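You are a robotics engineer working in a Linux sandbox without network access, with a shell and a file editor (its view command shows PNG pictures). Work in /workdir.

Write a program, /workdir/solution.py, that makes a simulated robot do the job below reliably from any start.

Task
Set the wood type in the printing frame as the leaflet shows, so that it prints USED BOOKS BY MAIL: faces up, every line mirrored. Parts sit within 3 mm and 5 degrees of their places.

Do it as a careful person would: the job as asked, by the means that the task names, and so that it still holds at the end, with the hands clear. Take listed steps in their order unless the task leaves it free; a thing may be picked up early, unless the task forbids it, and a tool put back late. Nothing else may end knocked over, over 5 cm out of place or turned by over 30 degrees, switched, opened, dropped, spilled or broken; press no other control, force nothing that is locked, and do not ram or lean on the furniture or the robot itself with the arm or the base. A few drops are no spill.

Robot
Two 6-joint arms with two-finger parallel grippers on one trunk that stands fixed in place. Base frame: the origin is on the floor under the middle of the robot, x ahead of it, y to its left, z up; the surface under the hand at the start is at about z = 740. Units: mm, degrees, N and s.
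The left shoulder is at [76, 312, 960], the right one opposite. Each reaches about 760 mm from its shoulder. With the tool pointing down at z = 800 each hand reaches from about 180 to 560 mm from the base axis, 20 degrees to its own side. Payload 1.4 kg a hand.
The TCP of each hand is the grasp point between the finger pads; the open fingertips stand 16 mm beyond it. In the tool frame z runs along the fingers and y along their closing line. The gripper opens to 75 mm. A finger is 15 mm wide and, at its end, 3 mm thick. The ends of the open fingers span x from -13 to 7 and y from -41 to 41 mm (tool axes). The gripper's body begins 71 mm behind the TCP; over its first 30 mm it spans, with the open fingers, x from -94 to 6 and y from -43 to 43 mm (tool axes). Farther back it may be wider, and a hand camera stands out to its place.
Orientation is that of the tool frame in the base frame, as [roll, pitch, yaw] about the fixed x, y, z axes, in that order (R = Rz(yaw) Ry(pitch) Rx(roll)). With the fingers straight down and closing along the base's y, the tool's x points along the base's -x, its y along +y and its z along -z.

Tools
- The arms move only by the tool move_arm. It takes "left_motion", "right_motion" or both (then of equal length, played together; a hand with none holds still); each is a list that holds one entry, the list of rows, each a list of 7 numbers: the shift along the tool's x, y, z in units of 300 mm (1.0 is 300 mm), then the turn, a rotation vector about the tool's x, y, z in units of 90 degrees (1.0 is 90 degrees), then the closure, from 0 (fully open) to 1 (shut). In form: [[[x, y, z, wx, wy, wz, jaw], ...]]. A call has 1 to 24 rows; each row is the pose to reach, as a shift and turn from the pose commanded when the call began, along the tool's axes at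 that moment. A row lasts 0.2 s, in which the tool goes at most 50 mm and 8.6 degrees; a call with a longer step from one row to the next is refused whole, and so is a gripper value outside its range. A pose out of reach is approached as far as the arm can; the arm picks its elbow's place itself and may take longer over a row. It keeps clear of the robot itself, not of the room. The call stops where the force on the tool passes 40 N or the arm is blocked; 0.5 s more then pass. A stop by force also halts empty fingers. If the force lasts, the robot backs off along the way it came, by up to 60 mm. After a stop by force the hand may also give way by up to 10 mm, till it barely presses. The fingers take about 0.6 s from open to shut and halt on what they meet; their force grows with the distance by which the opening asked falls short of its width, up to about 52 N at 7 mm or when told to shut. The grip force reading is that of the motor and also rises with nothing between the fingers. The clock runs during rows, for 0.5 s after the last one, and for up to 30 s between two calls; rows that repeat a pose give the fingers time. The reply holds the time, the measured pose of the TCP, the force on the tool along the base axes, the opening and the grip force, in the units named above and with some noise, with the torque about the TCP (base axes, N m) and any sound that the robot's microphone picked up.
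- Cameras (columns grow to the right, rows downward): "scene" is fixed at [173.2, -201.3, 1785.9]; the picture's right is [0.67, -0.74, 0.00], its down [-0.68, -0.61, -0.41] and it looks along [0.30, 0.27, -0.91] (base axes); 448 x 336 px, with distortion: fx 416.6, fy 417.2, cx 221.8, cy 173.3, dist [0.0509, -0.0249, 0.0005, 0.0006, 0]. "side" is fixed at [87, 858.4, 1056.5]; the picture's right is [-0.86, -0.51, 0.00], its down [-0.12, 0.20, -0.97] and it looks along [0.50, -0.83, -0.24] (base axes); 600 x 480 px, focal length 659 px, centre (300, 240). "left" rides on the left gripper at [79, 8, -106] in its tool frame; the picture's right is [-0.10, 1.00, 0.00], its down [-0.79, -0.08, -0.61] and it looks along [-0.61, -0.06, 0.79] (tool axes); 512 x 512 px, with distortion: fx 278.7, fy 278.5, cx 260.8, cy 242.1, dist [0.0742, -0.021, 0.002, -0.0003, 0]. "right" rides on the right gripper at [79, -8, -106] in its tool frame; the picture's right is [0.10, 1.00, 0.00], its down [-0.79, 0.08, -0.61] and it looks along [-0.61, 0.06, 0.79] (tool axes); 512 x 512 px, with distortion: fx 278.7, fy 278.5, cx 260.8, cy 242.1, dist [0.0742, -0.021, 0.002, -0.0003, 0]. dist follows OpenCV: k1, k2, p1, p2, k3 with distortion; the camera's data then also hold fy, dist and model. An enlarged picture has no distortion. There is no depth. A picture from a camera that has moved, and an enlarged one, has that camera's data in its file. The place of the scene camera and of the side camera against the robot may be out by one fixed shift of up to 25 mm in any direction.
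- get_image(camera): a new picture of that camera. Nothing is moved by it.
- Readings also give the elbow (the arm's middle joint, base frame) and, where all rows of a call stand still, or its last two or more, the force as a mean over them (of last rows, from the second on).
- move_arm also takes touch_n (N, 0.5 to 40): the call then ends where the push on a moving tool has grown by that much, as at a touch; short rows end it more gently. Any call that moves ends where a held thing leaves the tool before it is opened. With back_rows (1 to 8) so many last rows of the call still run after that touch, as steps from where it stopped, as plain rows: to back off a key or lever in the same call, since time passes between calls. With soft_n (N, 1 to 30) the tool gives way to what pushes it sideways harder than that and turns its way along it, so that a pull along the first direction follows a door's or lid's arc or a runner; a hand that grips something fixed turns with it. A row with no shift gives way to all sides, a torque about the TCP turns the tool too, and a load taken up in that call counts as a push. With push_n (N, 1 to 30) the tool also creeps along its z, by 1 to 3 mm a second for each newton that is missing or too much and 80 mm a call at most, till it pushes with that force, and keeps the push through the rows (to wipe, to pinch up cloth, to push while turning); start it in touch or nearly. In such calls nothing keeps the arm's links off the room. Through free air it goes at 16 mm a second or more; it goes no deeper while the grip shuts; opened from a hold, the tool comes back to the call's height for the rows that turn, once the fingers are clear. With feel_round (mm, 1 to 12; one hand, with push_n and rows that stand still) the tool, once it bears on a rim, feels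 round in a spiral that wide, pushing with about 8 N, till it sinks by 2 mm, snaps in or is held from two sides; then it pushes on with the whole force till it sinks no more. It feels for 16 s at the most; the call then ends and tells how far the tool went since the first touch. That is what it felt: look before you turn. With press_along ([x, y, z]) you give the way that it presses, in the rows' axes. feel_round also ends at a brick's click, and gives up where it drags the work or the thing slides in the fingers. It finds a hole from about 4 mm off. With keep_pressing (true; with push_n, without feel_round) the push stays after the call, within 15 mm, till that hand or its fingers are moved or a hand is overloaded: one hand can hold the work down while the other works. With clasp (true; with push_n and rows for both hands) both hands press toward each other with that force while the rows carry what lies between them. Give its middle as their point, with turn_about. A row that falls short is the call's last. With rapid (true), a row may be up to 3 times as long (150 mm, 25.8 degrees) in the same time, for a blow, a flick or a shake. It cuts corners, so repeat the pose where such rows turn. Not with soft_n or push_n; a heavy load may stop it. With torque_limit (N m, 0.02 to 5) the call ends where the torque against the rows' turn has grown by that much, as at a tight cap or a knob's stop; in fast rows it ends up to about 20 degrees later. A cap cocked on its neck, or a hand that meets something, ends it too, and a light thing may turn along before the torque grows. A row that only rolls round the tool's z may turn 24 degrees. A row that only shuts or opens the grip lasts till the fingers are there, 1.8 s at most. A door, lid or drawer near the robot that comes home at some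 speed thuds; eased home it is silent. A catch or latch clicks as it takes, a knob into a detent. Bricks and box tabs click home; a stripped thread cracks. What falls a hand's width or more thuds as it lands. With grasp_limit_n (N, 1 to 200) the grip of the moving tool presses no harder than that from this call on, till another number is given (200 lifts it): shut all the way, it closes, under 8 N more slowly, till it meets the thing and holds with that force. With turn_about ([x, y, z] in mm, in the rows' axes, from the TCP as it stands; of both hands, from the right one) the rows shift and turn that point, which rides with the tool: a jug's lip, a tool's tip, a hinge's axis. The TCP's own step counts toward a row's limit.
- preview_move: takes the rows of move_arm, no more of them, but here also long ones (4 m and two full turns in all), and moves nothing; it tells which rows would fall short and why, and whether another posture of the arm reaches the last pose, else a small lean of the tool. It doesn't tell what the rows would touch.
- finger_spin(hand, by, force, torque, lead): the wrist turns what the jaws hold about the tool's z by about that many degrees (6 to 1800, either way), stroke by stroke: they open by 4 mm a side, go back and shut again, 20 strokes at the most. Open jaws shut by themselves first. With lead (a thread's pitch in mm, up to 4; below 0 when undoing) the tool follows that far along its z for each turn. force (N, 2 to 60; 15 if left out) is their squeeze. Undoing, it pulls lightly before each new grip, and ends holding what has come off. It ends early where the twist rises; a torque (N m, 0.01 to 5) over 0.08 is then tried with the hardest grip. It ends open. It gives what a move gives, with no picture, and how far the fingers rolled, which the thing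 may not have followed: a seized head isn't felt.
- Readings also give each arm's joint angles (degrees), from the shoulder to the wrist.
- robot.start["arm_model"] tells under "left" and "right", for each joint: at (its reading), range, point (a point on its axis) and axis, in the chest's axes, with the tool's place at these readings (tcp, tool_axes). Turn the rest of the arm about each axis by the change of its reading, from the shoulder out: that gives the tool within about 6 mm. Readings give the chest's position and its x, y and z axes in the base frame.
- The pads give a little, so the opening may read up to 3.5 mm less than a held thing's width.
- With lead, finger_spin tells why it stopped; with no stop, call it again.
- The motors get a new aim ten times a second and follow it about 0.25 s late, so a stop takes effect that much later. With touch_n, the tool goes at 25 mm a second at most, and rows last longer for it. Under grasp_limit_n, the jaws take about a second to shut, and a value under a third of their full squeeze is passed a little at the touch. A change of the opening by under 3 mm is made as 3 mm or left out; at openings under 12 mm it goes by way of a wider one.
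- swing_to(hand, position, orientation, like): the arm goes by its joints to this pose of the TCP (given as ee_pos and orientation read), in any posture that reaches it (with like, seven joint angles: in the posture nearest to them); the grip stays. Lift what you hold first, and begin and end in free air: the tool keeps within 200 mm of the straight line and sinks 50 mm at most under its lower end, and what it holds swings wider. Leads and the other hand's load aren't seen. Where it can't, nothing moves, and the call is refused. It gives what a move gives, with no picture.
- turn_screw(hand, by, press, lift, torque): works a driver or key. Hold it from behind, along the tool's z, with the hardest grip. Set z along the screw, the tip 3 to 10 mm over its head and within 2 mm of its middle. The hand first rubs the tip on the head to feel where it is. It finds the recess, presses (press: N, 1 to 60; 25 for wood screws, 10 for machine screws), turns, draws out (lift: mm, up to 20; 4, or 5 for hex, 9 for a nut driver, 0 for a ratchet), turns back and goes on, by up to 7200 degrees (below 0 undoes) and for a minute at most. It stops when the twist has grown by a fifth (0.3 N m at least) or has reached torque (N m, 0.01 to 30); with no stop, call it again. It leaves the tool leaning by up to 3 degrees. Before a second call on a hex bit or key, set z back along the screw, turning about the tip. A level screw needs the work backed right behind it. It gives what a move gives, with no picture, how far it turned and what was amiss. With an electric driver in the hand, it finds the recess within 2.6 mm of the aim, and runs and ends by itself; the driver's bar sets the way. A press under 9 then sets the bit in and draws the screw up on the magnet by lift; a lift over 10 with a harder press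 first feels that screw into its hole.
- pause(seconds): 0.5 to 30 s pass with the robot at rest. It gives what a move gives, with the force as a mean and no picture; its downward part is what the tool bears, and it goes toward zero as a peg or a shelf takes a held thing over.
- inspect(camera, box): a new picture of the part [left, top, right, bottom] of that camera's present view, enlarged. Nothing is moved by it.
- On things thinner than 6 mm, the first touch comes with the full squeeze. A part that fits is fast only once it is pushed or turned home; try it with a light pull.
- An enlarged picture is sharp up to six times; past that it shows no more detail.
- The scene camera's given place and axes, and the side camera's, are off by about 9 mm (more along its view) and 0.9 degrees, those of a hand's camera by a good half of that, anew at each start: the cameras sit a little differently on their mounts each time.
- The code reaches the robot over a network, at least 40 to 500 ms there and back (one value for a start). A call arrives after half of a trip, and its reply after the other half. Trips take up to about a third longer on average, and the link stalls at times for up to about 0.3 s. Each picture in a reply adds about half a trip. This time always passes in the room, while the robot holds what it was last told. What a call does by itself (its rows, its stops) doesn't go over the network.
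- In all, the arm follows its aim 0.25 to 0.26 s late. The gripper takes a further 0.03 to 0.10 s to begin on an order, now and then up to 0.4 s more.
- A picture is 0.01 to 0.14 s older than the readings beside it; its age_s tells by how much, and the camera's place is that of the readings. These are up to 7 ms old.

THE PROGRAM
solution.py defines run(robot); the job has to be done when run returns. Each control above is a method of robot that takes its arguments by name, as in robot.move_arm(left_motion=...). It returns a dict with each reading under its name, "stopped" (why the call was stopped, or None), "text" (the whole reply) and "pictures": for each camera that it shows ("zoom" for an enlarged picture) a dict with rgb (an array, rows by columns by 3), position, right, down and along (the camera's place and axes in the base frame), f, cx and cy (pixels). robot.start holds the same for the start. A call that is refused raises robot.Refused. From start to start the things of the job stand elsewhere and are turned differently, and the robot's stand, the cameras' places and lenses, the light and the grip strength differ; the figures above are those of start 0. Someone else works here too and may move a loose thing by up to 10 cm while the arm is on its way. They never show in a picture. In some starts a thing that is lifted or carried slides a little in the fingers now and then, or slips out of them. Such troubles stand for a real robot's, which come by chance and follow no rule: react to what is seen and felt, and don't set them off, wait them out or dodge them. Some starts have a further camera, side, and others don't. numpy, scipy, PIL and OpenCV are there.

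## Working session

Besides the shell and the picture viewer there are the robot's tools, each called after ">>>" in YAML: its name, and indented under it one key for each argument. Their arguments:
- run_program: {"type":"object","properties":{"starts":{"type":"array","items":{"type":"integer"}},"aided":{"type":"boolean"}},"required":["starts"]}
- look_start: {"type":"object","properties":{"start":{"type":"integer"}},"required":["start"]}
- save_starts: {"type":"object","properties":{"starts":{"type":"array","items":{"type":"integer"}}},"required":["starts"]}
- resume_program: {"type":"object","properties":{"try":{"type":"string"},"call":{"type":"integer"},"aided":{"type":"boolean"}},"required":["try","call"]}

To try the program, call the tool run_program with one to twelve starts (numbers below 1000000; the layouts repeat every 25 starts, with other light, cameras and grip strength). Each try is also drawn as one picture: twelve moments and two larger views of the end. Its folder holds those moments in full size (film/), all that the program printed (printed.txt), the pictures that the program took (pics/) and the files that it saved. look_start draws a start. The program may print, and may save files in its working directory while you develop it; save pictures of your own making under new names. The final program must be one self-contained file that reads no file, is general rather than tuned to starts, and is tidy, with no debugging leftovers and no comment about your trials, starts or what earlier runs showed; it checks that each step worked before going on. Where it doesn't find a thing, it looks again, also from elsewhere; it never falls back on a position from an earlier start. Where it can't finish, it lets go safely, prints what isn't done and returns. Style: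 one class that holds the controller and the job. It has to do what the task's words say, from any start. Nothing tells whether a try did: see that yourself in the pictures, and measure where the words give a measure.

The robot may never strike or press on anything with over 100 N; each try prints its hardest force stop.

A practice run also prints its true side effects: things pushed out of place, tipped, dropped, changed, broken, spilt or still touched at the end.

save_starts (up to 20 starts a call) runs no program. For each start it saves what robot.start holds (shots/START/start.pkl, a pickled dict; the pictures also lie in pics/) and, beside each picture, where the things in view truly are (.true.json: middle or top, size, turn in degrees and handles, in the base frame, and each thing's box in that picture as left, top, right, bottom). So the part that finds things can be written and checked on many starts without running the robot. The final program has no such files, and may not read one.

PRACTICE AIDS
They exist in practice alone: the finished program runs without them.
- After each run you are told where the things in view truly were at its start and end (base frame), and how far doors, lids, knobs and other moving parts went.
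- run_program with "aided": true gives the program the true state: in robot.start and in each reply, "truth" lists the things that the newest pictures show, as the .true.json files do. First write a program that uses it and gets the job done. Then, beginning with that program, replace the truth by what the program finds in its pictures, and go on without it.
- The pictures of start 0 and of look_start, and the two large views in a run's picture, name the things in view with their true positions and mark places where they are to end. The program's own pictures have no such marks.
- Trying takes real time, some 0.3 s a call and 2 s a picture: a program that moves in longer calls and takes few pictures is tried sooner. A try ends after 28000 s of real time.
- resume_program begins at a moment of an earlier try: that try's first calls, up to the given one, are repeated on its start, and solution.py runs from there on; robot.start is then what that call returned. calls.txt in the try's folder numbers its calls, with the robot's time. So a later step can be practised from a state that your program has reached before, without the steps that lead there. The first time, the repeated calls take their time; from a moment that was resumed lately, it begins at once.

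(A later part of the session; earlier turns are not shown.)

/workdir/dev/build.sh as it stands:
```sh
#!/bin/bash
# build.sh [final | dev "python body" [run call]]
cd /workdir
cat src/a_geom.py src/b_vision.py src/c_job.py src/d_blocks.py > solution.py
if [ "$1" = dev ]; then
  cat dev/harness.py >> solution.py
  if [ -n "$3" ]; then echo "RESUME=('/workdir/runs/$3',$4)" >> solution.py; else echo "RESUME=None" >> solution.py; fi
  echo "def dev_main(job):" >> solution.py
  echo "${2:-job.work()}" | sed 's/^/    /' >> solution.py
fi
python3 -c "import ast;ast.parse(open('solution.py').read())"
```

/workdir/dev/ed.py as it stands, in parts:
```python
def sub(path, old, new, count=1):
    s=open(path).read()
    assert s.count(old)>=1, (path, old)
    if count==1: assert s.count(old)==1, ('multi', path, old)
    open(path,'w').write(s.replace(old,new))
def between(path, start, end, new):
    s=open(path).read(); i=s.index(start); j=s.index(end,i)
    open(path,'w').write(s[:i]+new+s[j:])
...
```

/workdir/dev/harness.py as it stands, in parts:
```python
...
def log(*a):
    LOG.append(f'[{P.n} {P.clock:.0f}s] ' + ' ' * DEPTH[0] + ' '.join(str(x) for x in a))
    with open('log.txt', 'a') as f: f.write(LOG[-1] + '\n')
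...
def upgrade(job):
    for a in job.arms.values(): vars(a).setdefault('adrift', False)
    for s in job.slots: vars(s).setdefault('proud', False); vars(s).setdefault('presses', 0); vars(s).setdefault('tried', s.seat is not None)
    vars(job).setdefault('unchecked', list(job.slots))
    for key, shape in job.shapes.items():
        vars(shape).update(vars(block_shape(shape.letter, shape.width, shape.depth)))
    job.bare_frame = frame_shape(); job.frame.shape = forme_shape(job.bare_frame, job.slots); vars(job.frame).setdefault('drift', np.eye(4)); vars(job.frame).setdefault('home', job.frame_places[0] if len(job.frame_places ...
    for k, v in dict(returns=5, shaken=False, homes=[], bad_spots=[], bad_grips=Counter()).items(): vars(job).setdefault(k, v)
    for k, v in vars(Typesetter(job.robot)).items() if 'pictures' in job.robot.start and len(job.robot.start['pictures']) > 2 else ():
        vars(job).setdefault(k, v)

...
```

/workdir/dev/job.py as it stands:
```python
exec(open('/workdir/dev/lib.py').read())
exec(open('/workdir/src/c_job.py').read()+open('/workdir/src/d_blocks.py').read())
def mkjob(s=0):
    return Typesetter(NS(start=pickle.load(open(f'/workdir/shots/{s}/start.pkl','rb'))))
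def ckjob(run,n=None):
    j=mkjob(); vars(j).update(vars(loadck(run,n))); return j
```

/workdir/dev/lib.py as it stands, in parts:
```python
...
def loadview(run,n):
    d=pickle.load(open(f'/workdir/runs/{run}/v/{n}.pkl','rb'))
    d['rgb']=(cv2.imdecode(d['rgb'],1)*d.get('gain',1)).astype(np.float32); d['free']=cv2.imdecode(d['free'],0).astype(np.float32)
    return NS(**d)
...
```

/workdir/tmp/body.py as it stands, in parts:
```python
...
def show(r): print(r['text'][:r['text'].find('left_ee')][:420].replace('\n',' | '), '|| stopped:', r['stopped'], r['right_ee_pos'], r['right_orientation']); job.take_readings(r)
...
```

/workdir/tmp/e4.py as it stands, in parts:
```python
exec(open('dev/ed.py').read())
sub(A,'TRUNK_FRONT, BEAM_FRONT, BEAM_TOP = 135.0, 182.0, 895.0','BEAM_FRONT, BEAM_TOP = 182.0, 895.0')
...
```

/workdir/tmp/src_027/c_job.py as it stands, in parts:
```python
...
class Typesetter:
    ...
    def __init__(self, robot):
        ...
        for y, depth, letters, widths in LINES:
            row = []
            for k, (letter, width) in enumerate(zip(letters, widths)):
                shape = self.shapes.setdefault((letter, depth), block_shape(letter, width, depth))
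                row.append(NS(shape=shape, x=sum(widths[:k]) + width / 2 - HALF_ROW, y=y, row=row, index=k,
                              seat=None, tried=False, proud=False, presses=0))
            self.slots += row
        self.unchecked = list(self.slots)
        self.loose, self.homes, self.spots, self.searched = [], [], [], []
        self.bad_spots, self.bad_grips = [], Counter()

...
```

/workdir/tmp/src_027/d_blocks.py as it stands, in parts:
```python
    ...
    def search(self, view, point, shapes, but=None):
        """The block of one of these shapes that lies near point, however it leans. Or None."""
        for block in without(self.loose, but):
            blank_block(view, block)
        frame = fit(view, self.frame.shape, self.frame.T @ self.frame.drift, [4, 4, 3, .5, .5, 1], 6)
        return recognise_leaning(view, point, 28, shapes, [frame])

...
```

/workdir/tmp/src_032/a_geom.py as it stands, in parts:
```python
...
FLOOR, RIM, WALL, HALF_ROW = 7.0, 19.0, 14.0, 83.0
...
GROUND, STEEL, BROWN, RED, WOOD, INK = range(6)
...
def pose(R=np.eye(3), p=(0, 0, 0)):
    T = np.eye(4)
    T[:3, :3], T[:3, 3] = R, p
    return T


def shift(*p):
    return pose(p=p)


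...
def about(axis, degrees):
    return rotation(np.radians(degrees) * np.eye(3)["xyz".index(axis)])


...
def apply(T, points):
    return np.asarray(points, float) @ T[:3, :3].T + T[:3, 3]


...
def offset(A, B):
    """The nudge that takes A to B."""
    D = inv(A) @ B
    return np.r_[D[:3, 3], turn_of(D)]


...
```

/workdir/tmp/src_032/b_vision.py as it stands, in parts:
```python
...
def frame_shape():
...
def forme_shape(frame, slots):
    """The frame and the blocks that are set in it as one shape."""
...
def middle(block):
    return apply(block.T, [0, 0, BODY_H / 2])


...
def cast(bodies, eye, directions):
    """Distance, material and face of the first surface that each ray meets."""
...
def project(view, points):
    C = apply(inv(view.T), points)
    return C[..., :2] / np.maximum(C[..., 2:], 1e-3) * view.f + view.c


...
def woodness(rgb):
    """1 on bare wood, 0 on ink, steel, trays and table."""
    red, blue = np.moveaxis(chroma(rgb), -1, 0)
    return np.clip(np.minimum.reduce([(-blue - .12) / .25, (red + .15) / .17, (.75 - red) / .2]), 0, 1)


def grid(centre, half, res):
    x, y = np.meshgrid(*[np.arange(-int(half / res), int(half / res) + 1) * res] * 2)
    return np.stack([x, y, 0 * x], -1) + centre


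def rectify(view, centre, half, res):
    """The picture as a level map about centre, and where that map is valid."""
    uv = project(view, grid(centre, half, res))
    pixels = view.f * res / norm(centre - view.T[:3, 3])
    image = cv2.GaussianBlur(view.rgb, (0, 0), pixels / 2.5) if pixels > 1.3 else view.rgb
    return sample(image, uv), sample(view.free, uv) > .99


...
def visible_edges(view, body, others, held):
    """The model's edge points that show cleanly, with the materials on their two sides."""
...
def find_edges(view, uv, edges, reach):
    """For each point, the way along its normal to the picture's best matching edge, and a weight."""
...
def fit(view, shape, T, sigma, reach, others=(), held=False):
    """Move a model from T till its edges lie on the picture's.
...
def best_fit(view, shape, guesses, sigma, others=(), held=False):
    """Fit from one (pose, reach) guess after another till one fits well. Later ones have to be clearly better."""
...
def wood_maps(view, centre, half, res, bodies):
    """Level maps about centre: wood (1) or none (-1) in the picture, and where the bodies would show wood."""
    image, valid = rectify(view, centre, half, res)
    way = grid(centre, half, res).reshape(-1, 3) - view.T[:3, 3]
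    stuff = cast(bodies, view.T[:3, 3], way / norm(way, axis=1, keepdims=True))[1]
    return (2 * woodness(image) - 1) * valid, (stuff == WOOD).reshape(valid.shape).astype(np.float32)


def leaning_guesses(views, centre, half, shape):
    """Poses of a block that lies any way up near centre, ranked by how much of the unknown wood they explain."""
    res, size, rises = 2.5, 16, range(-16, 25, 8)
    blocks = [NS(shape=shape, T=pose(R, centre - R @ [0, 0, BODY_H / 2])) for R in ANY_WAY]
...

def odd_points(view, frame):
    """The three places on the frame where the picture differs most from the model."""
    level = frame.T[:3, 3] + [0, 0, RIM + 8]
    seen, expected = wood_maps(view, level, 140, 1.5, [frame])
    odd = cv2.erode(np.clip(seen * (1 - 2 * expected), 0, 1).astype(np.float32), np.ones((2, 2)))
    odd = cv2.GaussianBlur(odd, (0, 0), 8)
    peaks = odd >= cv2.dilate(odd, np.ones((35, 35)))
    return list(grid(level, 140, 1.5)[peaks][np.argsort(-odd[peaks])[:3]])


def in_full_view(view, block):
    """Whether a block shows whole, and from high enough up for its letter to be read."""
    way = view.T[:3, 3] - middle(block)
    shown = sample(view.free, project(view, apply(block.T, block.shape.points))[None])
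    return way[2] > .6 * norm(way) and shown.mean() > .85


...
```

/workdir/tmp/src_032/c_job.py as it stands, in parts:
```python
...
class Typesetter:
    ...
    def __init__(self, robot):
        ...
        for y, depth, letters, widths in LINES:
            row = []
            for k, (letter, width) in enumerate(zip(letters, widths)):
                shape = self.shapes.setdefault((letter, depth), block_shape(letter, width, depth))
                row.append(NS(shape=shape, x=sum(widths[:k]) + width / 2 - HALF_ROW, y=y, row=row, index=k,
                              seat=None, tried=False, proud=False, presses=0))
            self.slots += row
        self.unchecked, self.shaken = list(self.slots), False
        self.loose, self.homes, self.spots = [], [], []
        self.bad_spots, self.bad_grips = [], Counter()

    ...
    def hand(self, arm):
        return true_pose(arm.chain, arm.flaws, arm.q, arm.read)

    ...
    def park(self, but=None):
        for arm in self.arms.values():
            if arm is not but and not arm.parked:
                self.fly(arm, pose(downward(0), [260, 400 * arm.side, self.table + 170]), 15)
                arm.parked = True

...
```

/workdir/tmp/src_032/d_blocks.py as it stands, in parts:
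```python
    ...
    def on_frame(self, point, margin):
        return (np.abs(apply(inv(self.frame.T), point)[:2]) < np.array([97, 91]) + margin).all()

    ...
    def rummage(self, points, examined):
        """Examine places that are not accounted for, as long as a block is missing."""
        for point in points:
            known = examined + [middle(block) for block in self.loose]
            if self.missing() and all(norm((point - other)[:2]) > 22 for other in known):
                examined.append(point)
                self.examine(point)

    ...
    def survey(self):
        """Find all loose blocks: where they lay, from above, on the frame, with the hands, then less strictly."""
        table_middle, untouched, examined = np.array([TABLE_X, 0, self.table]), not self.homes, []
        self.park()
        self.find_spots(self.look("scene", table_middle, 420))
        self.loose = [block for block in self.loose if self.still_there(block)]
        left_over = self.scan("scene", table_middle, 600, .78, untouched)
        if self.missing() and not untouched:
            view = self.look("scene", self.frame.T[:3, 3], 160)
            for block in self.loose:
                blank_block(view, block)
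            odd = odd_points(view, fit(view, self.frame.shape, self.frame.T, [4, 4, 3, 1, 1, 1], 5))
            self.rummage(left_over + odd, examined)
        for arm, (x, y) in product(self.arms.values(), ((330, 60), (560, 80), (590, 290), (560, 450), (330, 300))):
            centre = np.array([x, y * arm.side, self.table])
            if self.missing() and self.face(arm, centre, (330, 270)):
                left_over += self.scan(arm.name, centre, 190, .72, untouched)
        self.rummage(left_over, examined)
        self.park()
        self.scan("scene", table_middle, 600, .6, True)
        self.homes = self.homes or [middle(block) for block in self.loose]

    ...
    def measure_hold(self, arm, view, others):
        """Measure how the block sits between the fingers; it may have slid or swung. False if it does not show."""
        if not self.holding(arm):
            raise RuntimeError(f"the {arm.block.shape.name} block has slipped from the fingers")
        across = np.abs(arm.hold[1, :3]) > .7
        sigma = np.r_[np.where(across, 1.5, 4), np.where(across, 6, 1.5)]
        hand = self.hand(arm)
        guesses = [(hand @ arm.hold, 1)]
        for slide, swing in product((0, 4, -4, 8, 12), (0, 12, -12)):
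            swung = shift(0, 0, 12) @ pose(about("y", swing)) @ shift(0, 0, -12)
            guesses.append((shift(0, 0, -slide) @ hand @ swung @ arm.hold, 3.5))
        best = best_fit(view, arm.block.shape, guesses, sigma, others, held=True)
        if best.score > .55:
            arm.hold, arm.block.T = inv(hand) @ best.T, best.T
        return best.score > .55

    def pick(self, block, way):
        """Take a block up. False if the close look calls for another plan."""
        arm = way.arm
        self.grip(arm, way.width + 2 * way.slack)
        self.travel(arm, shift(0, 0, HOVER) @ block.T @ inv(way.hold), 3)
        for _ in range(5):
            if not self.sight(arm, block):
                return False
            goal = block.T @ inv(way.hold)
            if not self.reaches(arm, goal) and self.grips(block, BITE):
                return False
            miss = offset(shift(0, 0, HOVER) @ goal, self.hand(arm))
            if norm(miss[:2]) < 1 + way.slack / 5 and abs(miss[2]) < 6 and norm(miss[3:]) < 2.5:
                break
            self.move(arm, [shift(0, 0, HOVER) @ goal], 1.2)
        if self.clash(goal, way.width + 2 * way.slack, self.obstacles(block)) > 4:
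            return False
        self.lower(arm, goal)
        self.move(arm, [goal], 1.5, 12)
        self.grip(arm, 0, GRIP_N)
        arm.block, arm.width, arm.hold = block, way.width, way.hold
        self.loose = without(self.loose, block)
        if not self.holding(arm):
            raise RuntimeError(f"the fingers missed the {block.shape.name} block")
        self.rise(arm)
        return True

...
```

```bash
cd /workdir && python3 - <<'EOF'
exec(open('dev/ed.py').read())
sub(B, '''    """Level maps about centre: wood (1) or none (-1) in the picture, and where the bodies would show wood."""
    image, valid = rectify(view, centre, half, res)
    way = grid(centre, half, res).reshape(-1, 3) - view.T[:3, 3]
    stuff = cast(bodies, view.T[:3, 3], way / norm(way, axis=1, keepdims=True))[1]
    return (2 * woodness(image) - 1) * valid, (stuff == WOOD).reshape(valid.shape).astype(np.float32)
''', '''    """Level maps about centre: wood (1) or none (-1) in the picture, and where the bodies would show wood.

    A brown reglet in the shade can pass for wood, so what shows there counts less.
    """
    image, valid = rectify(view, centre, half, res)
    way = grid(centre, half, res).reshape(-1, 3) - view.T[:3, 3]
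    stuff = cast(bodies, view.T[:3, 3], way / norm(way, axis=1, keepdims=True))[1].reshape(valid.shape)
    seen = np.minimum(2 * woodness(image) - 1, np.where(stuff == BROWN, .35, 1))
    return seen * valid, (stuff == WOOD).astype(np.float32)
''')
between(B, 'def odd_points(view, frame):', 'def in_full_view', '''def odd_points(view, frame, searched):
    """The three places on the frame where the picture differs most from the model. Those searched count less."""
    level = frame.T[:3, 3] + [0, 0, RIM + 8]
    seen, expected = wood_maps(view, level, 140, 1.5, [frame])
    odd = cv2.erode(np.clip(seen * (1 - 2 * expected), 0, 1).astype(np.float32), np.ones((2, 2)))
    odd, places, chosen = cv2.GaussianBlur(odd, (0, 0), 8).ravel(), grid(level, 140, 1.5).reshape(-1, 3), []
    for point in searched:
        odd[norm((places - point)[:, :2], axis=1) < 30] /= 4
    while len(chosen) < 3:
        chosen.append(places[odd.argmax()])
        odd[norm(places - chosen[-1], axis=1) < 32] = -1
    return chosen


''')
sub(D, """            odd = odd_points(view, fit(view, self.frame.shape, self.frame.T, [4, 4, 3, 1, 1, 1], 5))
            self.rummage(left_over + odd, examined)
""", """            frame = fit(view, self.frame.shape, self.frame.T, [4, 4, 3, 1, 1, 1], 5)
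            self.rummage(left_over + odd_points(view, frame, self.searched), examined)
""")
sub(D, """        self.rummage(left_over, examined)
        self.park()
""", """        self.rummage(left_over, examined)
        self.searched += examined
        self.park()
""")
sub(D, """            raise RuntimeError(f"the fingers missed the {block.shape.name} block")
""", """            raise RuntimeError(f"the fingers missed the {block.shape.name} block")
        self.searched = []
""")
sub(C, "self.loose, self.homes, self.spots = [], [], []", "self.loose, self.homes, self.spots, self.searched = [], [], [], []")
between(D, "        hand = self.hand(arm)\n        guesses = [(hand @ arm.hold, 1)]", "    def pick(self", """        hand, guesses = self.hand(arm), []
        for slide, swing in product((0, 4, -4, 8, 12), (0, 12, -12)):
            swung = shift(0, 0, 12) @ pose(about("y", swing)) @ shift(0, 0, -12)
            guesses.append((shift(0, 0, -slide) @ hand @ swung @ arm.hold, 3.5))
        best = fit(view, arm.block.shape, hand @ arm.hold, sigma, 1, others, held=True)
        if best.score < .85:
            slid = best_fit(view, arm.block.shape, guesses, sigma, others, held=True)
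            if slid.score > best.score + max(.05, .03 * norm(offset(best.T, slid.T)[:3])):
                best = slid
        if best.score > .5:
            arm.hold, arm.block.T = inv(hand) @ best.T, best.T
        return best.score > .5

""")
EOF
grep -n 'def between' -A6 dev/ed.py; sed -n '/def measure_hold/,/def pick/p' src/d_blocks.py; sed -n '/^def odd_points/,/^def wood_patches/p' src/b_vision.py | tail -12; grep -l DROP runs/*/log.txt | xargs -n1 dirname | while read d; do [ -d $d/v ] && echo $d; done | xargs -n1 basename | xargs
```

```text
6:def between(path, start, end, new):
7-    s=open(path).read(); i=s.index(start); j=s.index(end,i)
8-    open(path,'w').write(s[:i]+new+s[j:])
9-A,B,C,D=['/workdir/src/%s.py'%n for n in ('a_geom','b_vision','c_job','d_blocks')]
    def measure_hold(self, arm, view, others):
        """Measure how the block sits between the fingers; it may have slid or swung. False if it does not show."""
        if not self.holding(arm):
            raise RuntimeError(f"the {arm.block.shape.name} block has slipped from the fingers")
        across = np.abs(arm.hold[1, :3]) > .7
        sigma = np.r_[np.where(across, 1.5, 4), np.where(across, 6, 1.5)]
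        hand, guesses = self.hand(arm), []
        for slide, swing in product((0, 4, -4, 8, 12), (0, 12, -12)):
            swung = shift(0, 0, 12) @ pose(about("y", swing)) @ shift(0, 0, -12)
            guesses.append((shift(0, 0, -slide) @ hand @ swung @ arm.hold, 3.5))
        best = fit(view, arm.block.shape, hand @ arm.hold, sigma, 1, others, held=True)
        if best.score < .85:
            slid = best_fit(view, arm.block.shape, guesses, sigma, others, held=True)
            if slid.score > best.score + max(.05, .03 * norm(offset(best.T, slid.T)[:3])):
                best = slid
        if best.score > .5:
            arm.hold, arm.block.T = inv(hand) @ best.T, best.T
        return best.score > .5

    def pick(self, block, way):
        odd[norm(places - chosen[-1], axis=1) < 32] = -1
    return chosen


def in_full_view(view, block):
    """Whether a block shows whole, and from high enough up for its letter to be read."""
    way = view.T[:3, 3] - middle(block)
    shown = sample(view.free, project(view, apply(block.T, block.shape.points))[None])
    return way[2] > .6 * norm(way) and shown.mean() > .85


def wood_patches(view, centre, half):
027_start10 027_start11 027_start8 027_start9 028_start10 028_start11 028_start3 028_start9 032_start100 032_start101 032_start102 032_start103 032_start104 032_start105 032_start106 032_start107 032_start108 032_start109
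```

```bash
cd /workdir && cat > tmp/t3.py <<'EOF'
exec(open('/workdir/dev/job.py').read())
import re,glob,os
np.set_printoptions(precision=0,suppress=True)
old={}; exec(open('/workdir/tmp/src_032/a_geom.py').read()+open('/workdir/tmp/src_032/b_vision.py').read(),old)
tot=[]
for run in sorted(glob.glob('/workdir/runs/03[12]_*')+glob.glob('/workdir/runs/02[78]_*')):
    R=os.path.basename(run)
    if not os.path.isdir(run+'/v'): continue
    L=open(run+'/log.txt').read().split('\n'); done=set()
    for i,l in enumerate(L):
        if not re.search(r'look scene \[.*\] 160 f',l): continue
        n=int(re.match(r'\[(\d+)',l)[1]); truth=None
        for x in L[i:]:
            m=re.search(r'leaning .* -> \{shape=.*? T=<\[(.*?)\].*score=(\S+)',x)
            if m and float(m[2])>.68: truth=np.array(m[1].split(),float); break
            if 'grip' in x and '(0, 20)' in x: break
        if R=='032_start108' and n>600: truth=np.array([347,8,770.])
        if truth is None or tuple(np.round(truth/15)) in done: continue
        done.add(tuple(np.round(truth/15)))
        try: j=ckjob(R,n); v=loadview(R,n)
        except Exception as e: continue
        if not j.on_frame(truth,0): continue
        sh=forme_shape(frame_shape(),j.slots) 
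        fr=fit(v,sh,j.frame.T,[4,4,3,1,1,1],5)
        a=[norm((p-truth)[:2]) for p in old['odd_points'](v,fr)]; b=[norm((p-truth)[:2]) for p in odd_points(v,fr,[])]
        print(R,n,np.array(a),np.array(b))
EOF
python3 tmp/t3.py
```

```text
028_start10 169 [  9. 102. 128.] [ 9. 34. 32.]
028_start10 247 [  3.  99. 166.] [ 3. 29. 30.]
028_start10 316 [ 6. 93. 90.] [ 4. 29. 29.]
028_start10 414 [  7.  98. 136.] [ 7. 34. 34.]
028_start10 556 [  6. 145. 146.] [ 6. 35. 30.]
028_start10 626 [  9. 106. 135.] [ 9. 31. 35.]
028_start10 727 [  5. 133. 140.] [ 6. 26. 37.]
028_start10 799 [ 10. 187. 188.] [10. 33. 30.]
028_start10 872 [ 11. 116. 117.] [11. 21. 37.]
028_start10 1004 [ 11. 162. 162.] [ 6. 26. 31.]
028_start10 1046 [ 16. 109. 175.] [19. 17. 20.]
028_start10 1195 [  1. 123. 217.] [ 1. 32. 33.]
028_start10 1466 [ 19. 134.  87.] [15. 17. 36.]
028_start10 1507 [ 14. 167. 107.] [14. 19. 35.]
028_start10 1835 [ 10. 116. 120.] [10. 22. 31.]
028_start10 1872 [ 13. 126. 113.] [10. 22. 30.]
028_start11 326 [  1. 104. 207.] [ 1. 32. 33.]
028_start11 422 [11. 74. 93.] [11. 31. 36.]
028_start11 855 [ 11.  80. 251.] [ 6. 80. 86.]
028_start3 452 [  5. 101. 212.] [ 5. 28. 35.]
028_start3 506 [ 13.  92. 154.] [12. 21. 26.]
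028_start3 793 [ 13.  93. 234.] [13. 20. 24.]
028_start3 983 [ 10. 171. 172.] [10. 22. 28.]
028_start3 1108 [  5. 115. 126.] [ 7. 25. 32.]
028_start3 1180 [  7. 114. 146.] [ 9. 29. 24.]
028_start9 393 [  3. 166. 167.] [ 2. 30. 33.]
028_start9 728 [ 13. 177. 178.] [12. 31. 32.]
028_start9 921 [  6. 138. 139.] [ 5. 28. 35.]
028_start9 1115 [ 12. 156. 157.] [ 5. 36. 32.]
028_start9 1195 [  7. 104.  92.] [  5.  36. 104.]
028_start9 1258 [ 10.  78. 194.] [10. 41. 23.]
028_start9 1339 [ 11.  70. 108.] [10. 39. 22.]
032_start100 160 [ 10. 222. 224.] [10. 23. 28.]
032_start100 684 [ 96.   4. 134.] [ 4. 95. 66.]
032_start101 531 [  5. 126. 131.] [ 5. 27. 37.]
032_start102 187 [  3. 137. 252.] [ 3. 31. 30.]
032_start102 461 [ 11. 113.  99.] [11. 35. 33.]
032_start102 1102 [ 7. 97. 78.] [ 4. 30. 97.]
032_start103 961 [  6. 109. 245.] [ 4. 34. 28.]
032_start103 1006 [ 15. 115. 129.] [21. 18. 32.]
032_start104 856 [  8.  84. 134.] [ 8. 84. 26.]
032_start106 198 [ 12.  80. 133.] [12. 31. 33.]
032_start106 499 [11. 96. 81.] [ 9. 96. 23.]
032_start106 680 [ 11.  59. 139.] [ 6. 59. 31.]
032_start108 615 [ 57.  98. 202.] [13. 51. 19.]
032_start109 474 [12. 57. 98.] [13. 57. 99.]
032_start109 631 [ 17.  93. 145.] [ 3. 30. 34.]
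032_start109 702 [ 19.  96. 135.] [14. 19. 34.]
032_start109 789 [ 5. 99. 91.] [ 5. 27. 38.]
```

```bash
cd /workdir && sed -i 's/dict(returns=5, shaken=False,/dict(returns=5, searched=[], shaken=False,/' dev/harness.py && dev/build.sh dev 'job.shaken = True; job.work()' 032_start108 598 && ls runs/032_start108/ck_598.pkl runs/032_start109/ck_10[78]*
```

```text
runs/032_start108/ck_598.pkl
runs/032_start109/ck_1075.pkl
runs/032_start109/ck_1088.pkl
```

>>> resume_program:
  try: "runs/032_start108"
  call: 598

```text
start 108: the program ran to its end; ended at 1947 s after 355 calls; force stops 0; side effects: none; picture: runs/033_start108/film.png
truly, at the start (base frame, mm): printing frame middle [501.0, -14.0, 749.0], turned 71.0 degrees; star block middle [635.0, 270.0, 756.0], turned -89.0 degrees; letter u block middle [527.0, 252.0, 756.0], turned 84.0 degrees; letter s block middle [475.0, 198.0, 756.0], turned -90.0 degrees; letter e block middle [555.0, 342.0, 756.0], turned -88.0 degrees; letter d block middle [475.0, -310.0, 756.0], turned -89.0 degrees; star block middle [635.0, -238.0, 756.0], turned -89.0 degrees; large letter b block middle [475.0, 342.0, 756.0], turned -87.0 degrees; large letter o block middle [555.0, -238.0, 756.0], turned -94.0 degrees; large letter o block middle [555.0, 198.0, 756.0], turned -95.0 degrees; large letter k block middle [475.0, -382.0, 756.0], turned -86.0 degrees; large letter s block middle [635.0, 342.0, 756.0], turned -89.0 degrees; letter b block middle [475.0, 270.0, 756.0], turned -87.0 degrees; letter y block middle [475.0, -238.0, 756.0], turned -92.0 degrees; blank block middle [574.0, -325.0, 754.0], turned 149.0 degrees; letter m block middle [635.0, 198.0, 756.0], turned -93.0 degrees
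truly, at the end (base frame, mm): printing frame middle [485.0, -18.0, 749.0], turned 72.0 degrees; star block middle [408.0, -62.0, 758.0], turned -108.0 degrees; letter u block middle [440.0, 35.0, 758.0], turned 72.0 degrees; letter s block middle [432.0, 10.0, 758.0], turned 72.0 degrees; letter e block middle [426.0, -11.0, 758.0], turned 72.0 degrees; letter d block middle [417.0, -34.0, 758.0], turned 72.0 degrees; star block middle [450.0, 64.0, 758.0], turned -108.0 degrees; large letter b block middle [505.0, 44.0, 758.0], turned 72.0 degrees; large letter o block middle [494.0, 12.0, 758.0], turned -108.0 degrees; large letter o block middle [483.0, -21.0, 758.0], turned -108.0 degrees; large letter k block middle [473.0, -53.0, 758.0], turned 72.0 degrees; large letter s block middle [463.0, -83.0, 758.0], turned 72.0 degrees; letter b block middle [562.0, 29.0, 758.0], turned 72.0 degrees; letter y block middle [554.0, 5.0, 758.0], turned 72.0 degrees; blank block middle [547.0, -15.0, 756.0], turned 72.0 degrees; letter m block middle [540.0, -38.0, 758.0], turned 72.0 degrees
Taking stock again: the A block sits too deep between the fingers.
The type is set, and the frame stands 19 mm from where it stood.
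set 18 real 905 s; calls 953 ; mishaps 2
```

```bash
cd /workdir && dev/build.sh dev 'job.insert(job.arms["right"], job.slots[15]); job.set_type()' 032_start109 1088
```

```text
(no output)
```

>>> resume_program:
  try: "runs/032_start109"
  call: 1088

```text
start 109: the program ran to its end; ended at 2348 s after 67 calls; force stops 0; side effects: none; picture: runs/034_start109/film.png
truly, at the start (base frame, mm): printing frame middle [566.0, 0.0, 749.0], turned -12.0 degrees; star block middle [635.0, 320.0, 756.0], turned -89.0 degrees; letter u block middle [555.0, 320.0, 756.0], turned -91.0 degrees; letter s block middle [475.0, 248.0, 756.0], turned -90.0 degrees; letter e block middle [555.0, 392.0, 756.0], turned -88.0 degrees; letter d block middle [475.0, -260.0, 756.0], turned -89.0 degrees; star block middle [635.0, -188.0, 756.0], turned -89.0 degrees; large letter b block middle [475.0, 392.0, 756.0], turned -87.0 degrees; large letter o block middle [555.0, -188.0, 756.0], turned -94.0 degrees; large letter o block middle [555.0, 248.0, 756.0], turned -95.0 degrees; large letter k block middle [475.0, -332.0, 756.0], turned -86.0 degrees; large letter s block middle [635.0, 392.0, 756.0], turned -89.0 degrees; letter b block middle [475.0, 320.0, 756.0], turned -87.0 degrees; letter y block middle [475.0, -188.0, 756.0], turned -92.0 degrees; blank block middle [574.0, -255.0, 754.0], turned 9.0 degrees; letter m block middle [635.0, 248.0, 756.0], turned -93.0 degrees
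truly, at the end (base frame, mm): printing frame middle [375.0, -1.0, 749.0], turned -12.0 degrees; star block middle [322.0, 71.0, 758.0], turned -12.0 degrees; letter u block middle [422.0, 48.0, 758.0], turned -12.0 degrees; letter s block middle [396.0, 55.0, 758.0], turned -12.0 degrees; letter e block middle [374.0, 59.0, 758.0], turned -12.0 degrees; letter d block middle [351.0, 65.0, 758.0], turned -12.0 degrees; star block middle [451.0, 42.0, 758.0], turned -13.0 degrees; large letter b block middle [440.0, -15.0, 758.0], turned -12.0 degrees; large letter o block middle [406.0, -7.0, 758.0], turned 168.0 degrees; large letter o block middle [371.0, 0.0, 758.0], turned -12.0 degrees; large letter k block middle [338.0, 7.0, 758.0], turned -12.0 degrees; large letter s block middle [308.0, 13.0, 758.0], turned -12.0 degrees; letter b block middle [475.0, 320.0, 756.0], turned -87.0 degrees; letter y block middle [475.0, -188.0, 756.0], turned -92.0 degrees; blank block middle [389.0, -65.0, 762.0], turned -11.0 degrees; letter m block middle [361.0, -58.0, 758.0], turned -13.0 degrees
    ~~~~~~~~^^^^^
  File "solution.py", line 1976, in dev_main
    job.insert(job.arms["right"], job.slots[15]); job.set_type()
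                                                  ~~~~~~~~~~~~^^
  File "solution.py", line 1778, in set_type
    self.advance(self.due()[0])
    ~~~~~~~~~~~~^^^^^^^^^^^^^^^
  File "solution.py", line 1866, in g
    out = f(self, *a, **k)
  File "solution.py", line 1727, in advance
    if self.pick(block, move.way):
       ~~~~~~~~~^^^^^^^^^^^^^^^^^
  File "solution.py", line 1866, in g
    out = f(self, *a, **k)
  File "solution.py", line 1484, in pick
    if not self.sight(arm, block):
           ~~~~~~~~~~^^^^^^^^^^^^
  File "solution.py", line 1866, in g
    out = f(self, *a, **k)
  File "solution.py", line 1330, in sight
    raise RuntimeError(f"the {block.shape.name} block is no longer where it lay")
RuntimeError: the blank block is no longer where it lay

set 15 real 784 s; calls 1155 ; mishaps 3
```

```bash
cd /workdir && grep -v 'still\|look scene' runs/034_start109/log.txt | cut -c1-200 | head -95
```

```text
[1088 0s] CK insert
[1088 0s] insert right slot(blank,22,-59)
[1089 2176s]  drive right 13 <[386.9 -64.5 812.5] ty-13.9 t22.7> miss [1.1 0.4 2.2] [-0.1 -0.1  0.2] lead [-0.1 -0.5  0.6 -0.1  0.1 -0.2] F [-0.1, -0.2, -0.3] w 35.5
[1090 2177s]  drive right 1 <[386.9 -64.5 812.5] ty-13.9 t22.7> miss [-0.  -0.7 -0. ] [-0.2 -0.1  0.1] lead [-0.1  0.1  0.6  0.1  0.2 -0.2] F [0.9, -1.0, -1.4] w 35.5
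[1090 2177s]  align right slot(blank,22,-59) <[ 28.2 -56.1  46.8] y0.0 t9.0> [2.50,4,4,3,..]
[1091 2177s]     look right [387.8 -63.1 759.1] 90 f 433
[1091 2177s]    row [-1.9  0.1 -0.9  0.2 -0.2 -0.3] 0.71 7
[1091 2177s]    hold [ -5.2  -0.1 -27.   -0.4  19.9  -0. ] score 0.77 23
[1091 2177s]   held [ 6.6  1.9 39.7  8.3 -1.   0.2]
[1091 2177s]   -> <[376.5  -0.5 739.2] y-12.5 t0.2>
[1092 2182s]  drive right 1 <[386.5 -64.8 790.7] ty-14.1 t22.1> miss [0.2 0.1 0. ] [-0.2 -0.3 -0.3] lead [-0.3  0.1  0.6  0.3  0.4  0. ] F [0.7, 0.8, -0.5] w 35.5
[1093 2183s]  drive right 1 <[386.5 -64.8 790.7] ty-14.1 t22.1> miss [-0.4 -0.6 -1. ] [ 0.2  0.2 -0.3] lead [0.  0.7 1.6 0.1 0.2 0.3] F [0.0, -0.2, 0.0] w 35.5
[1094 2184s]  drive right 1 <[386.5 -64.8 790.7] ty-14.1 t22.1> miss [0.9 0.5 0.4] [0.1 0.1 0.1] lead [-0.9  0.2  1.2  0.   0.1  0.2] F [-0.6, 0.1, -1.1] w 35.5
[1095 2186s]  drive right 1 <[386.5 -64.8 790.7] ty-14.1 t22.1> miss [-1.3 -0.8 -0.1] [-0.   0.3  0.1] lead [ 0.4  1.   1.3  0.  -0.2  0.1] F [0.8, 0.0, -0.4] w 35.5
[1095 2186s]  align right slot(blank,22,-59) <[ 28.2 -56.1  24.8] y0.0 t9.0> [1.50,1.20,1.20,1.50,..]
[1096 2186s]     look right [387.8 -63.1 759.1] 90 f 419
[1096 2186s]    row [-1.9  0.3 -0.4  0.3 -0.1 -0.3] 0.75 7
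[1096 2186s]    hold [ -9.4  -0.3 -34.6  -0.8  19.8   0. ] score 0.83 23
[1096 2186s]   held [3.1 2.5 8.8 8.4 0.2 0. ]
[1097 2190s]   drive right 1 <[387.6 -66.5 799.5] ty-14.2 t22.3> miss [-1.3 -0.7 -0.3] [-0.2 -0.1 -0.1] lead [ 1.6  1.7  1.7  0.2 -0.1  0.2] F [-0.1, 0.2, -1.3] w 35.5
[1098 2191s]   drive right 1 <[387.6 -66.5 799.5] ty-14.2 t22.3> miss [0.9 1.6 1.5] [-0.1 -0.4  0. ] lead [0.8 0.  0.1 0.3 0.3 0.2] F [0.0, -1.0, 0.7] w 35.5
[1099 2192s]   drive right 1 <[387.6 -66.5 799.5] ty-14.2 t22.3> miss [-1.5 -0.6 -0.7] [ 0.3  0.1 -0.1] lead [2.3 0.6 0.9 0.  0.1 0.3] F [-0.8, -1.1, 0.2] w 35.5
[1100 2193s]   drive right 1 <[387.6 -66.5 799.5] ty-14.2 t22.3> miss [2.  0.6 0.8] [ 0.3 -0.1  0.2] lead [ 0.2  0.1  0.  -0.3  0.2  0.1] F [-0.1, -0.5, 0.4] w 35.5
[1101 2193s]     look right [387.8 -63.1 759.1] 90 f 417
[1101 2193s]    row [-1.4 -0.3 -0.5  0.3 -0.1 -0.4] 0.71 7
[1101 2193s]    hold [ -9.3  -0.4 -34.3  -0.7  20.1   0. ] score 0.59 23
[1101 2193s]   held [ 7.1  4.2 19.2  9.5  0.3  0.4]
[1102 2197s]   drive right 1 <[387.7 -66.9 799. ] ty-14.3 t22.4> miss [ 0.   0.2 -0.7] [-0.1  0.2  0.1] lead [ 0.2 -0.1  0.8 -0.2 -0.  -0. ] F [0.0, 0.0, 0.2] w 35.5
[1103 2197s]     look right [387.8 -63.1 759.1] 90 f 420
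[1103 2197s]    row [-2.9  0.7 -0.6  0.2 -0.1 -0.2] 0.71 7
[1103 2197s]    hold [ -9.3  -0.4 -34.3  -0.6  20.4   0.1] score 0.59 23
[1103 2197s]   held [ 6.8  1.6 17.   9.   0.5  0. ]
[1103 2197s]   -> <[375.6   0.3 739.5] y-12.4 t0.3>
[1104 2204s]  drive right 10 <[386.4 -65.7 782.2] ty-12.6 t20.6> miss [ 0.5 -1.7  3.2] [-0.4 -0.2  0.1] lead [ 0.2 -0.1  0.8 -0.2 -0.  -0. ] F [-1.8, -0.9, 7.4] w 35.5
[1105 2204s]    look right [387.8 -63.1 759.1] 90 f 407
[1105 2204s]   row [-2.3 -0.2 -1.2  0.1  0.  -0.2] 0.72 7
[1105 2204s]   hold [ -8.4  -0.3 -35.7  -0.9  20.9   0.1] score 0.86 8
[1105 2204s]  held [ 7.4 -4.1  3.4 -0.5  0.1  0.1]
[1106 2209s]  drive right 3 <[381.6 -62.4 782.5] ty-12.6 t20.9> miss [ 3.8 -2.4  2.3] [-1.1 -0.5  0.2] lead [ 0.2 -0.1  0.8 -0.2 -0.  -0. ] F [0.4, -1.1, 8.2] w 35.5
[1106 2209s]  release right 4.50
[1107 2210s]   grip right (np.float64(45.0),) 45.5 0.1
[1108 2211s]   drive right 1 <[383.2 -64.  803.5] ty-12.2 t21.3> miss [ 0.3 -1.4 -1.4] [ 0.1 -0.  -0.1] lead [-0.1  1.3  2.2 -0.3  0.   0.1] F [0.4, 0.0, -0.2] w 45.5
[1109 2211s]   look right [387.8 -63.1 759.1] 90 f 435
[1109 2211s]  row [-2.1  0.3 -0.   0.2 -0.1 -0.2] 0.71 7
[1109 2211s]  seat slot(blank,22,-59) None [ 1.4 -0.1  2.7  0.2  0.  -0.1] [0.39, 0.3] face 0
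[1109 2211s]  look_into slot(blank,22,-59)
[1110 2218s]   drive right 13 <[417.4 -46.4 868.1] ty15.8 t0.0> miss [0.6 1.5 2.5] [-0.3 -0.4 -0. ] lead [-0.6 -0.3 -0.3  0.   0.4  0.1] F [0.5, 0.3, 0.6] w 45.5
[1111 2218s]    look right [387.8 -63.1 759.1] 90 f 491
[1111 2218s]   row [-1.6 -0.4  0.4  0.1 -0.4 -0.3] 0.78 7
[1111 2218s]   seat slot(blank,22,-59) None [ 1.   0.1  3.4 -0.4 -0.   0.1] [0.37, 0.17] face 0
[1112 2226s]   drive right 18 <[ 260.  -400.   910.1] ty0.0 t0.0> miss [-2.2 -1.5 -1.8] [0.1 0.5 0.1] lead [ 1.6  1.3  1.5 -0.1 -0.2  0. ] F [1.0, 0.0, 0.2] w 45.5
[1114 2234s]   drive left 32 <[355.4 -74.  868.4] ty-147.9 t0.0> miss [0.3 1.3 2. ] [-0.2 -0.3  0.3] lead [ 1.3 -1.4 -1.6  0.3 -0.  -0.2] F [0.6, 0.5, -0.4] w 45.5
[1115 2234s]    look left [387.8 -63.1 759.1] 90 f 502
[1115 2234s]   row [-0.7 -1.7  1.3 -0.8 -0.  -0.5] 0.82 7
[1115 2234s]   seat slot(blank,22,-59) ok [ 1.  -0.1  6.4  0.4 -0.  -0.1] [0.38, 0.86] face 0.77
[1115 2234s] CK advance
[1115 2234s] advance slot(blank,22,-59)
[1115 2234s]  press slot(blank,22,-59)
[1116 2238s]   grip right (22,) 22.5 0.1
[1118 2247s]   drive left 32 <[260.  400.  910.1] ty0.0 t0.0> miss [ 0.9 -0.9 -1.6] [ 0.1  0.5 -0.4] lead [ 0.3 -0.4  0.   0.2 -0.5  0.1] F [1.2, -0.7, -0.5] w 45.5
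[1119 2252s]   drive right 18 <[386.8 -62.8 810.1] ty-12.3 t0.0> miss [ 0.3 -1.3  0.6] [-0.1 -0.1  0.1] lead [ 1.2  2.6  0.9  0.  -0.1 -0.1] F [-0.7, -0.2, 0.4] w 22.5
[1120 2252s]    look right [387.8 -63.1 759.1] 90 f 483
[1120 2252s]   row [-2.3  0.2 -0.6 -0.6 -0.6  0.2] 0.71 7
[1121 2256s]   drive right 1 <[384.5 -61.5 798.3] ty-12.0 t0.9> miss [0.4 1.9 0.4] [ 0.2 -0.  -0. ] lead [ 0.9  0.8  0.5 -0.2 -0.  -0. ] F [0.0, 0.4, 0.5] w 22.5
[1122 2257s]   drive right 1 <[384.5 -61.5 798.3] ty-12.0 t0.9> miss [-0.2 -0.4 -0.7] [ 0.1  0.1 -0.1] lead [ 1.   1.2  1.1 -0.3 -0.1  0.1] F [0.0, 0.0, -0.1] w 22.5
[1123 2258s]   drive right 1 <[384.5 -61.5 782.3] ty-12.0 t0.9> miss [-1.3  1.8  8.6] [-0.   0.2  0.1] lead [ 1.   1.2  1.1 -0.3 -0.1  0.1] F [1.1, -0.4, 18.4] w 22.5
[1124 2259s]   drive right 1 <[384.5 -61.5 789.3] ty-12.0 t0.9> miss [-0.3  1.4  3.3] [0.  0.  0.1] lead [ 1.   1.2  1.1 -0.3 -0.1  0.1] F [-0.4, 0.9, 6.3] w 22.5
[1125 2261s]   grip right (45,) 45.5 0.2
[1126 2262s]   drive right 1 <[384.6 -57.4 802.1] ty-12.0 t0.4> miss [ 1.2  1.1 -1.5] [-0.  -0.1  0.1] lead [-0.2  0.1  2.7 -0.3 -0.  -0. ] F [1.6, 0.9, 0.4] w 45.5
[1127 2262s]    look right [387.8 -63.1 759.1] 90 f 466
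[1127 2262s]   row [-2.8  0.8 -0.1 -0.2 -0.3  0.3] 0.7 7
[1127 2262s]   seat slot(blank,22,-59) None [ 2.3  0.2  4.  -0.6  0.2  0.3] [0.31, 0.33] face 0.77
[1127 2262s]   look_into slot(blank,22,-59)
[1128 2268s]    drive right 9 <[417.4 -46.4 868.1] ty15.8 t0.0> miss [ 2.3 -0.1  1.9] [-0.3 -0.5 -0.3] lead [-2.4  0.2  0.8 -0.   0.4  0.3] F [0.1, -0.7, -0.2] w 45.5
[1129 2268s]     look right [387.8 -63.1 759.1] 90 f 488
[1129 2268s]    row [-3.   0.4  0.3  0.   0.2  0.5] 0.73 7
[1129 2268s]    seat slot(blank,22,-59) None [4.4 0.  6.1 0.4 0.  0.3] [0.33, 0.33] face 0.77
[1130 2276s]    drive right 18 <[ 260.  -400.   910.1] ty0.0 t0.0> miss [-2.6  1.1 -0.2] [-0.2  0.6  0.1] lead [ 0.1 -0.9  1.   0.2 -0.1  0.2] F [0.6, -0.1, -0.7] w 45.5
[1132 2284s]    drive left 32 <[355.4 -74.  868.4] ty-147.9 t0.0> miss [0.7 0.7 1.7] [-0.1 -0.6  0.2] lead [-0.4 -1.1 -1.7  0.3  0.1 -0.1] F [-0.4, 0.7, 0.1] w 45.5
[1133 2284s]     look left [387.8 -63.1 759.1] 90 f 503
[1133 2284s]    row [-0.2 -1.3  1.7 -0.3 -0.2 -0.1] 0.88 2
[1133 2284s]    seat slot(blank,22,-59) ok [ 0.4 -0.2  6.6  0.3 -0.1 -0.5] [0.38, 0.86] face 0.84
[1133 2284s] CK advance
[1133 2284s] advance slot(blank,22,-59)
[1133 2284s]  press slot(blank,22,-59)
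[1134 2287s]   grip right (22,) 22.5 0.2
[1136 2295s]   drive left 32 <[260.  400.  910.1] ty0.0 t0.0> miss [-1.1 -0.9 -1.3] [ 0.3  0.6 -0.3] lead [ 0.7 -0.1 -0.4 -0.1 -0.4  0.1] F [-0.1, 0.1, -0.1] w 45.5
[1137 2300s]   drive right 17 <[386.3 -62.7 810.1] ty-12.3 t0.0> miss [ 0.5 -1.4 -0.1] [0.1 0.1 0.5] lead [-0.4  0.6  1.1  0.1 -0.2 -0.2] F [-0.5, -0.3, -0.5] w 22.5
[1138 2300s]    look right [387.8 -63.1 759.1] 90 f 482
[1138 2300s]   row [-2.8  0.4 -0.5 -0.5  0.2  0.6] 0.64 7
[1139 2304s]   drive right 1 <[384.5 -61.3 798. ] ty-11.7 t0.5> miss [0.5 0.4 1.1] [ 0.2 -0.1 -0.1] lead [-0.9  0.2 -0.1 -0.2 -0.  -0.1] F [-0.9, -0.8, -0.6] w 22.5
[1140 2305s]   drive right 1 <[384.5 -61.3 782. ] ty-11.7 t0.5> miss [-0.6  0.4  9.1] [ 0.1  0.  -0. ] lead [-0.9  0.2 -0.1 -0.2 -0.  -0.1] F [0.5, -1.6, 18.2] w 22.5
[1141 2306s]   drive right 1 <[384.5 -61.3 789. ] ty-11.7 t0.5> miss [-0.2  0.8  4. ] [ 0.2 -0.1 -0. ] lead [-0.9  0.2 -0.1 -0.2 -0.  -0.1] F [0.3, 0.1, 8.7] w 22.2
[1142 2308s]   grip right (45,) 45.5 0.1
[1143 2309s]   drive right 1 <[385.5 -58.4 802.4] ty-11.7 t0.5> miss [-0.6  0.1 -2. ] [ 0.   0.1 -0. ] lead [-0.3  0.1  1.9 -0.2 -0.1 -0.1] F [-0.2, 1.1, 0.0] w 45.5
```

```bash
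cd /workdir && cat > tmp/t4.py <<'EOF'
exec(open('/workdir/dev/job.py').read())
import re,glob,os
np.set_printoptions(precision=1,suppress=True)
def ck_before(R,n): return max(k for k in (int(f.split('_')[-1][:-4]) for f in glob.glob(f'/workdir/runs/{R}/ck_*.pkl')) if k<=n)
tiles=[]
for R,n in [('034_start109',1096),('034_start109',1101),('032_start109',1219),('031_start84',712),('030_start59',716),('032_start104',1015)]:
    j=ckjob(R,ck_before(R,n)); v=loadview(R,n); sh=j.slots[15].shape
    fr=max((f for f in v.fits if f[0] is None),key=lambda f:f[4]); others=[NS(shape=j.frame.shape,T=fr[3])]
    F=[f for f in v.fits if f[0] is not None]
    row=[]
    for f in (F[0],max(F,key=lambda f:f[4])):
        b=NS(shape=sh,T=f[3]); e=visible_edges(v,b,others,True); uv=project(v,apply(b.T,e.points))
        way,w,plain=find_edges(v,uv,e,2); scale=v.f/norm(b.T[:3,3]-v.T[:3,3])
        ok=(abs(way)<max(1,.35*scale))*np.minimum(1,2*w/np.where(plain,.25,1))
        print(R,n,'%.2f'%f[4],'col %d %.2f plain %d %.2f'%((~plain).sum(),ok[~plain].mean(),plain.sum(),ok[plain].mean()))
        c=project(v,middle(NS(T=F[0][3]))).astype(int); K=3
        im=cv2.resize(np.clip(v.rgb*1.4,0,255).astype(np.uint8)[...,::-1].copy(),None,fx=K,fy=K)
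        for p,o,pl in zip(uv,ok,plain): cv2.circle(im,tuple(((p+.5)*K).astype(int)),3 if pl else 4,(0,255,0) if o>.5 else (0,0,255),1 if pl else -1)
        im=cv2.getRectSubPix(im,(450,390),(float(c[0]*K),float(c[1]*K))); row.append(im)
    tiles.append(np.hstack(row))
cv2.imwrite('/workdir/tmp/show.png',np.vstack([np.hstack(tiles[i:i+2]) for i in range(0,6,2)]))
EOF
python3 tmp/t4.py
```

```text
034_start109 1096 0.49 col 48 0.52 plain 17 0.94
034_start109 1096 0.83 col 41 0.83 plain 17 0.14
034_start109 1101 0.51 col 53 0.51 plain 25 0.22
034_start109 1101 0.59 col 54 0.59 plain 26 0.19
032_start109 1219 0.68 col 35 0.68 plain 17 0.82
032_start109 1219 0.87 col 24 0.83 plain 1 0.00
031_start84 712 0.64 col 35 0.58 plain 18 0.94
031_start84 712 0.87 col 23 0.78 plain 0 nan
030_start59 716 0.53 col 49 0.53 plain 17 0.82
030_start59 716 0.65 col 41 0.62 plain 18 0.33
032_start104 1015 0.51 col 47 0.46 plain 30 1.00
032_start104 1015 0.58 col 26 0.58 plain 33 0.48/workdir/tmp/t4.py:15: RuntimeWarning: Mean of empty slice.
  print(R,n,'%.2f'%f[4],'col %d %.2f plain %d %.2f'%((~plain).sum(),ok[~plain].mean(),plain.sum(),ok[plain].mean()))
numpy/_core/_methods.py:144: RuntimeWarning: invalid value encountered in scalar divide
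  ret = ret.dtype.type(ret / rcount)
```

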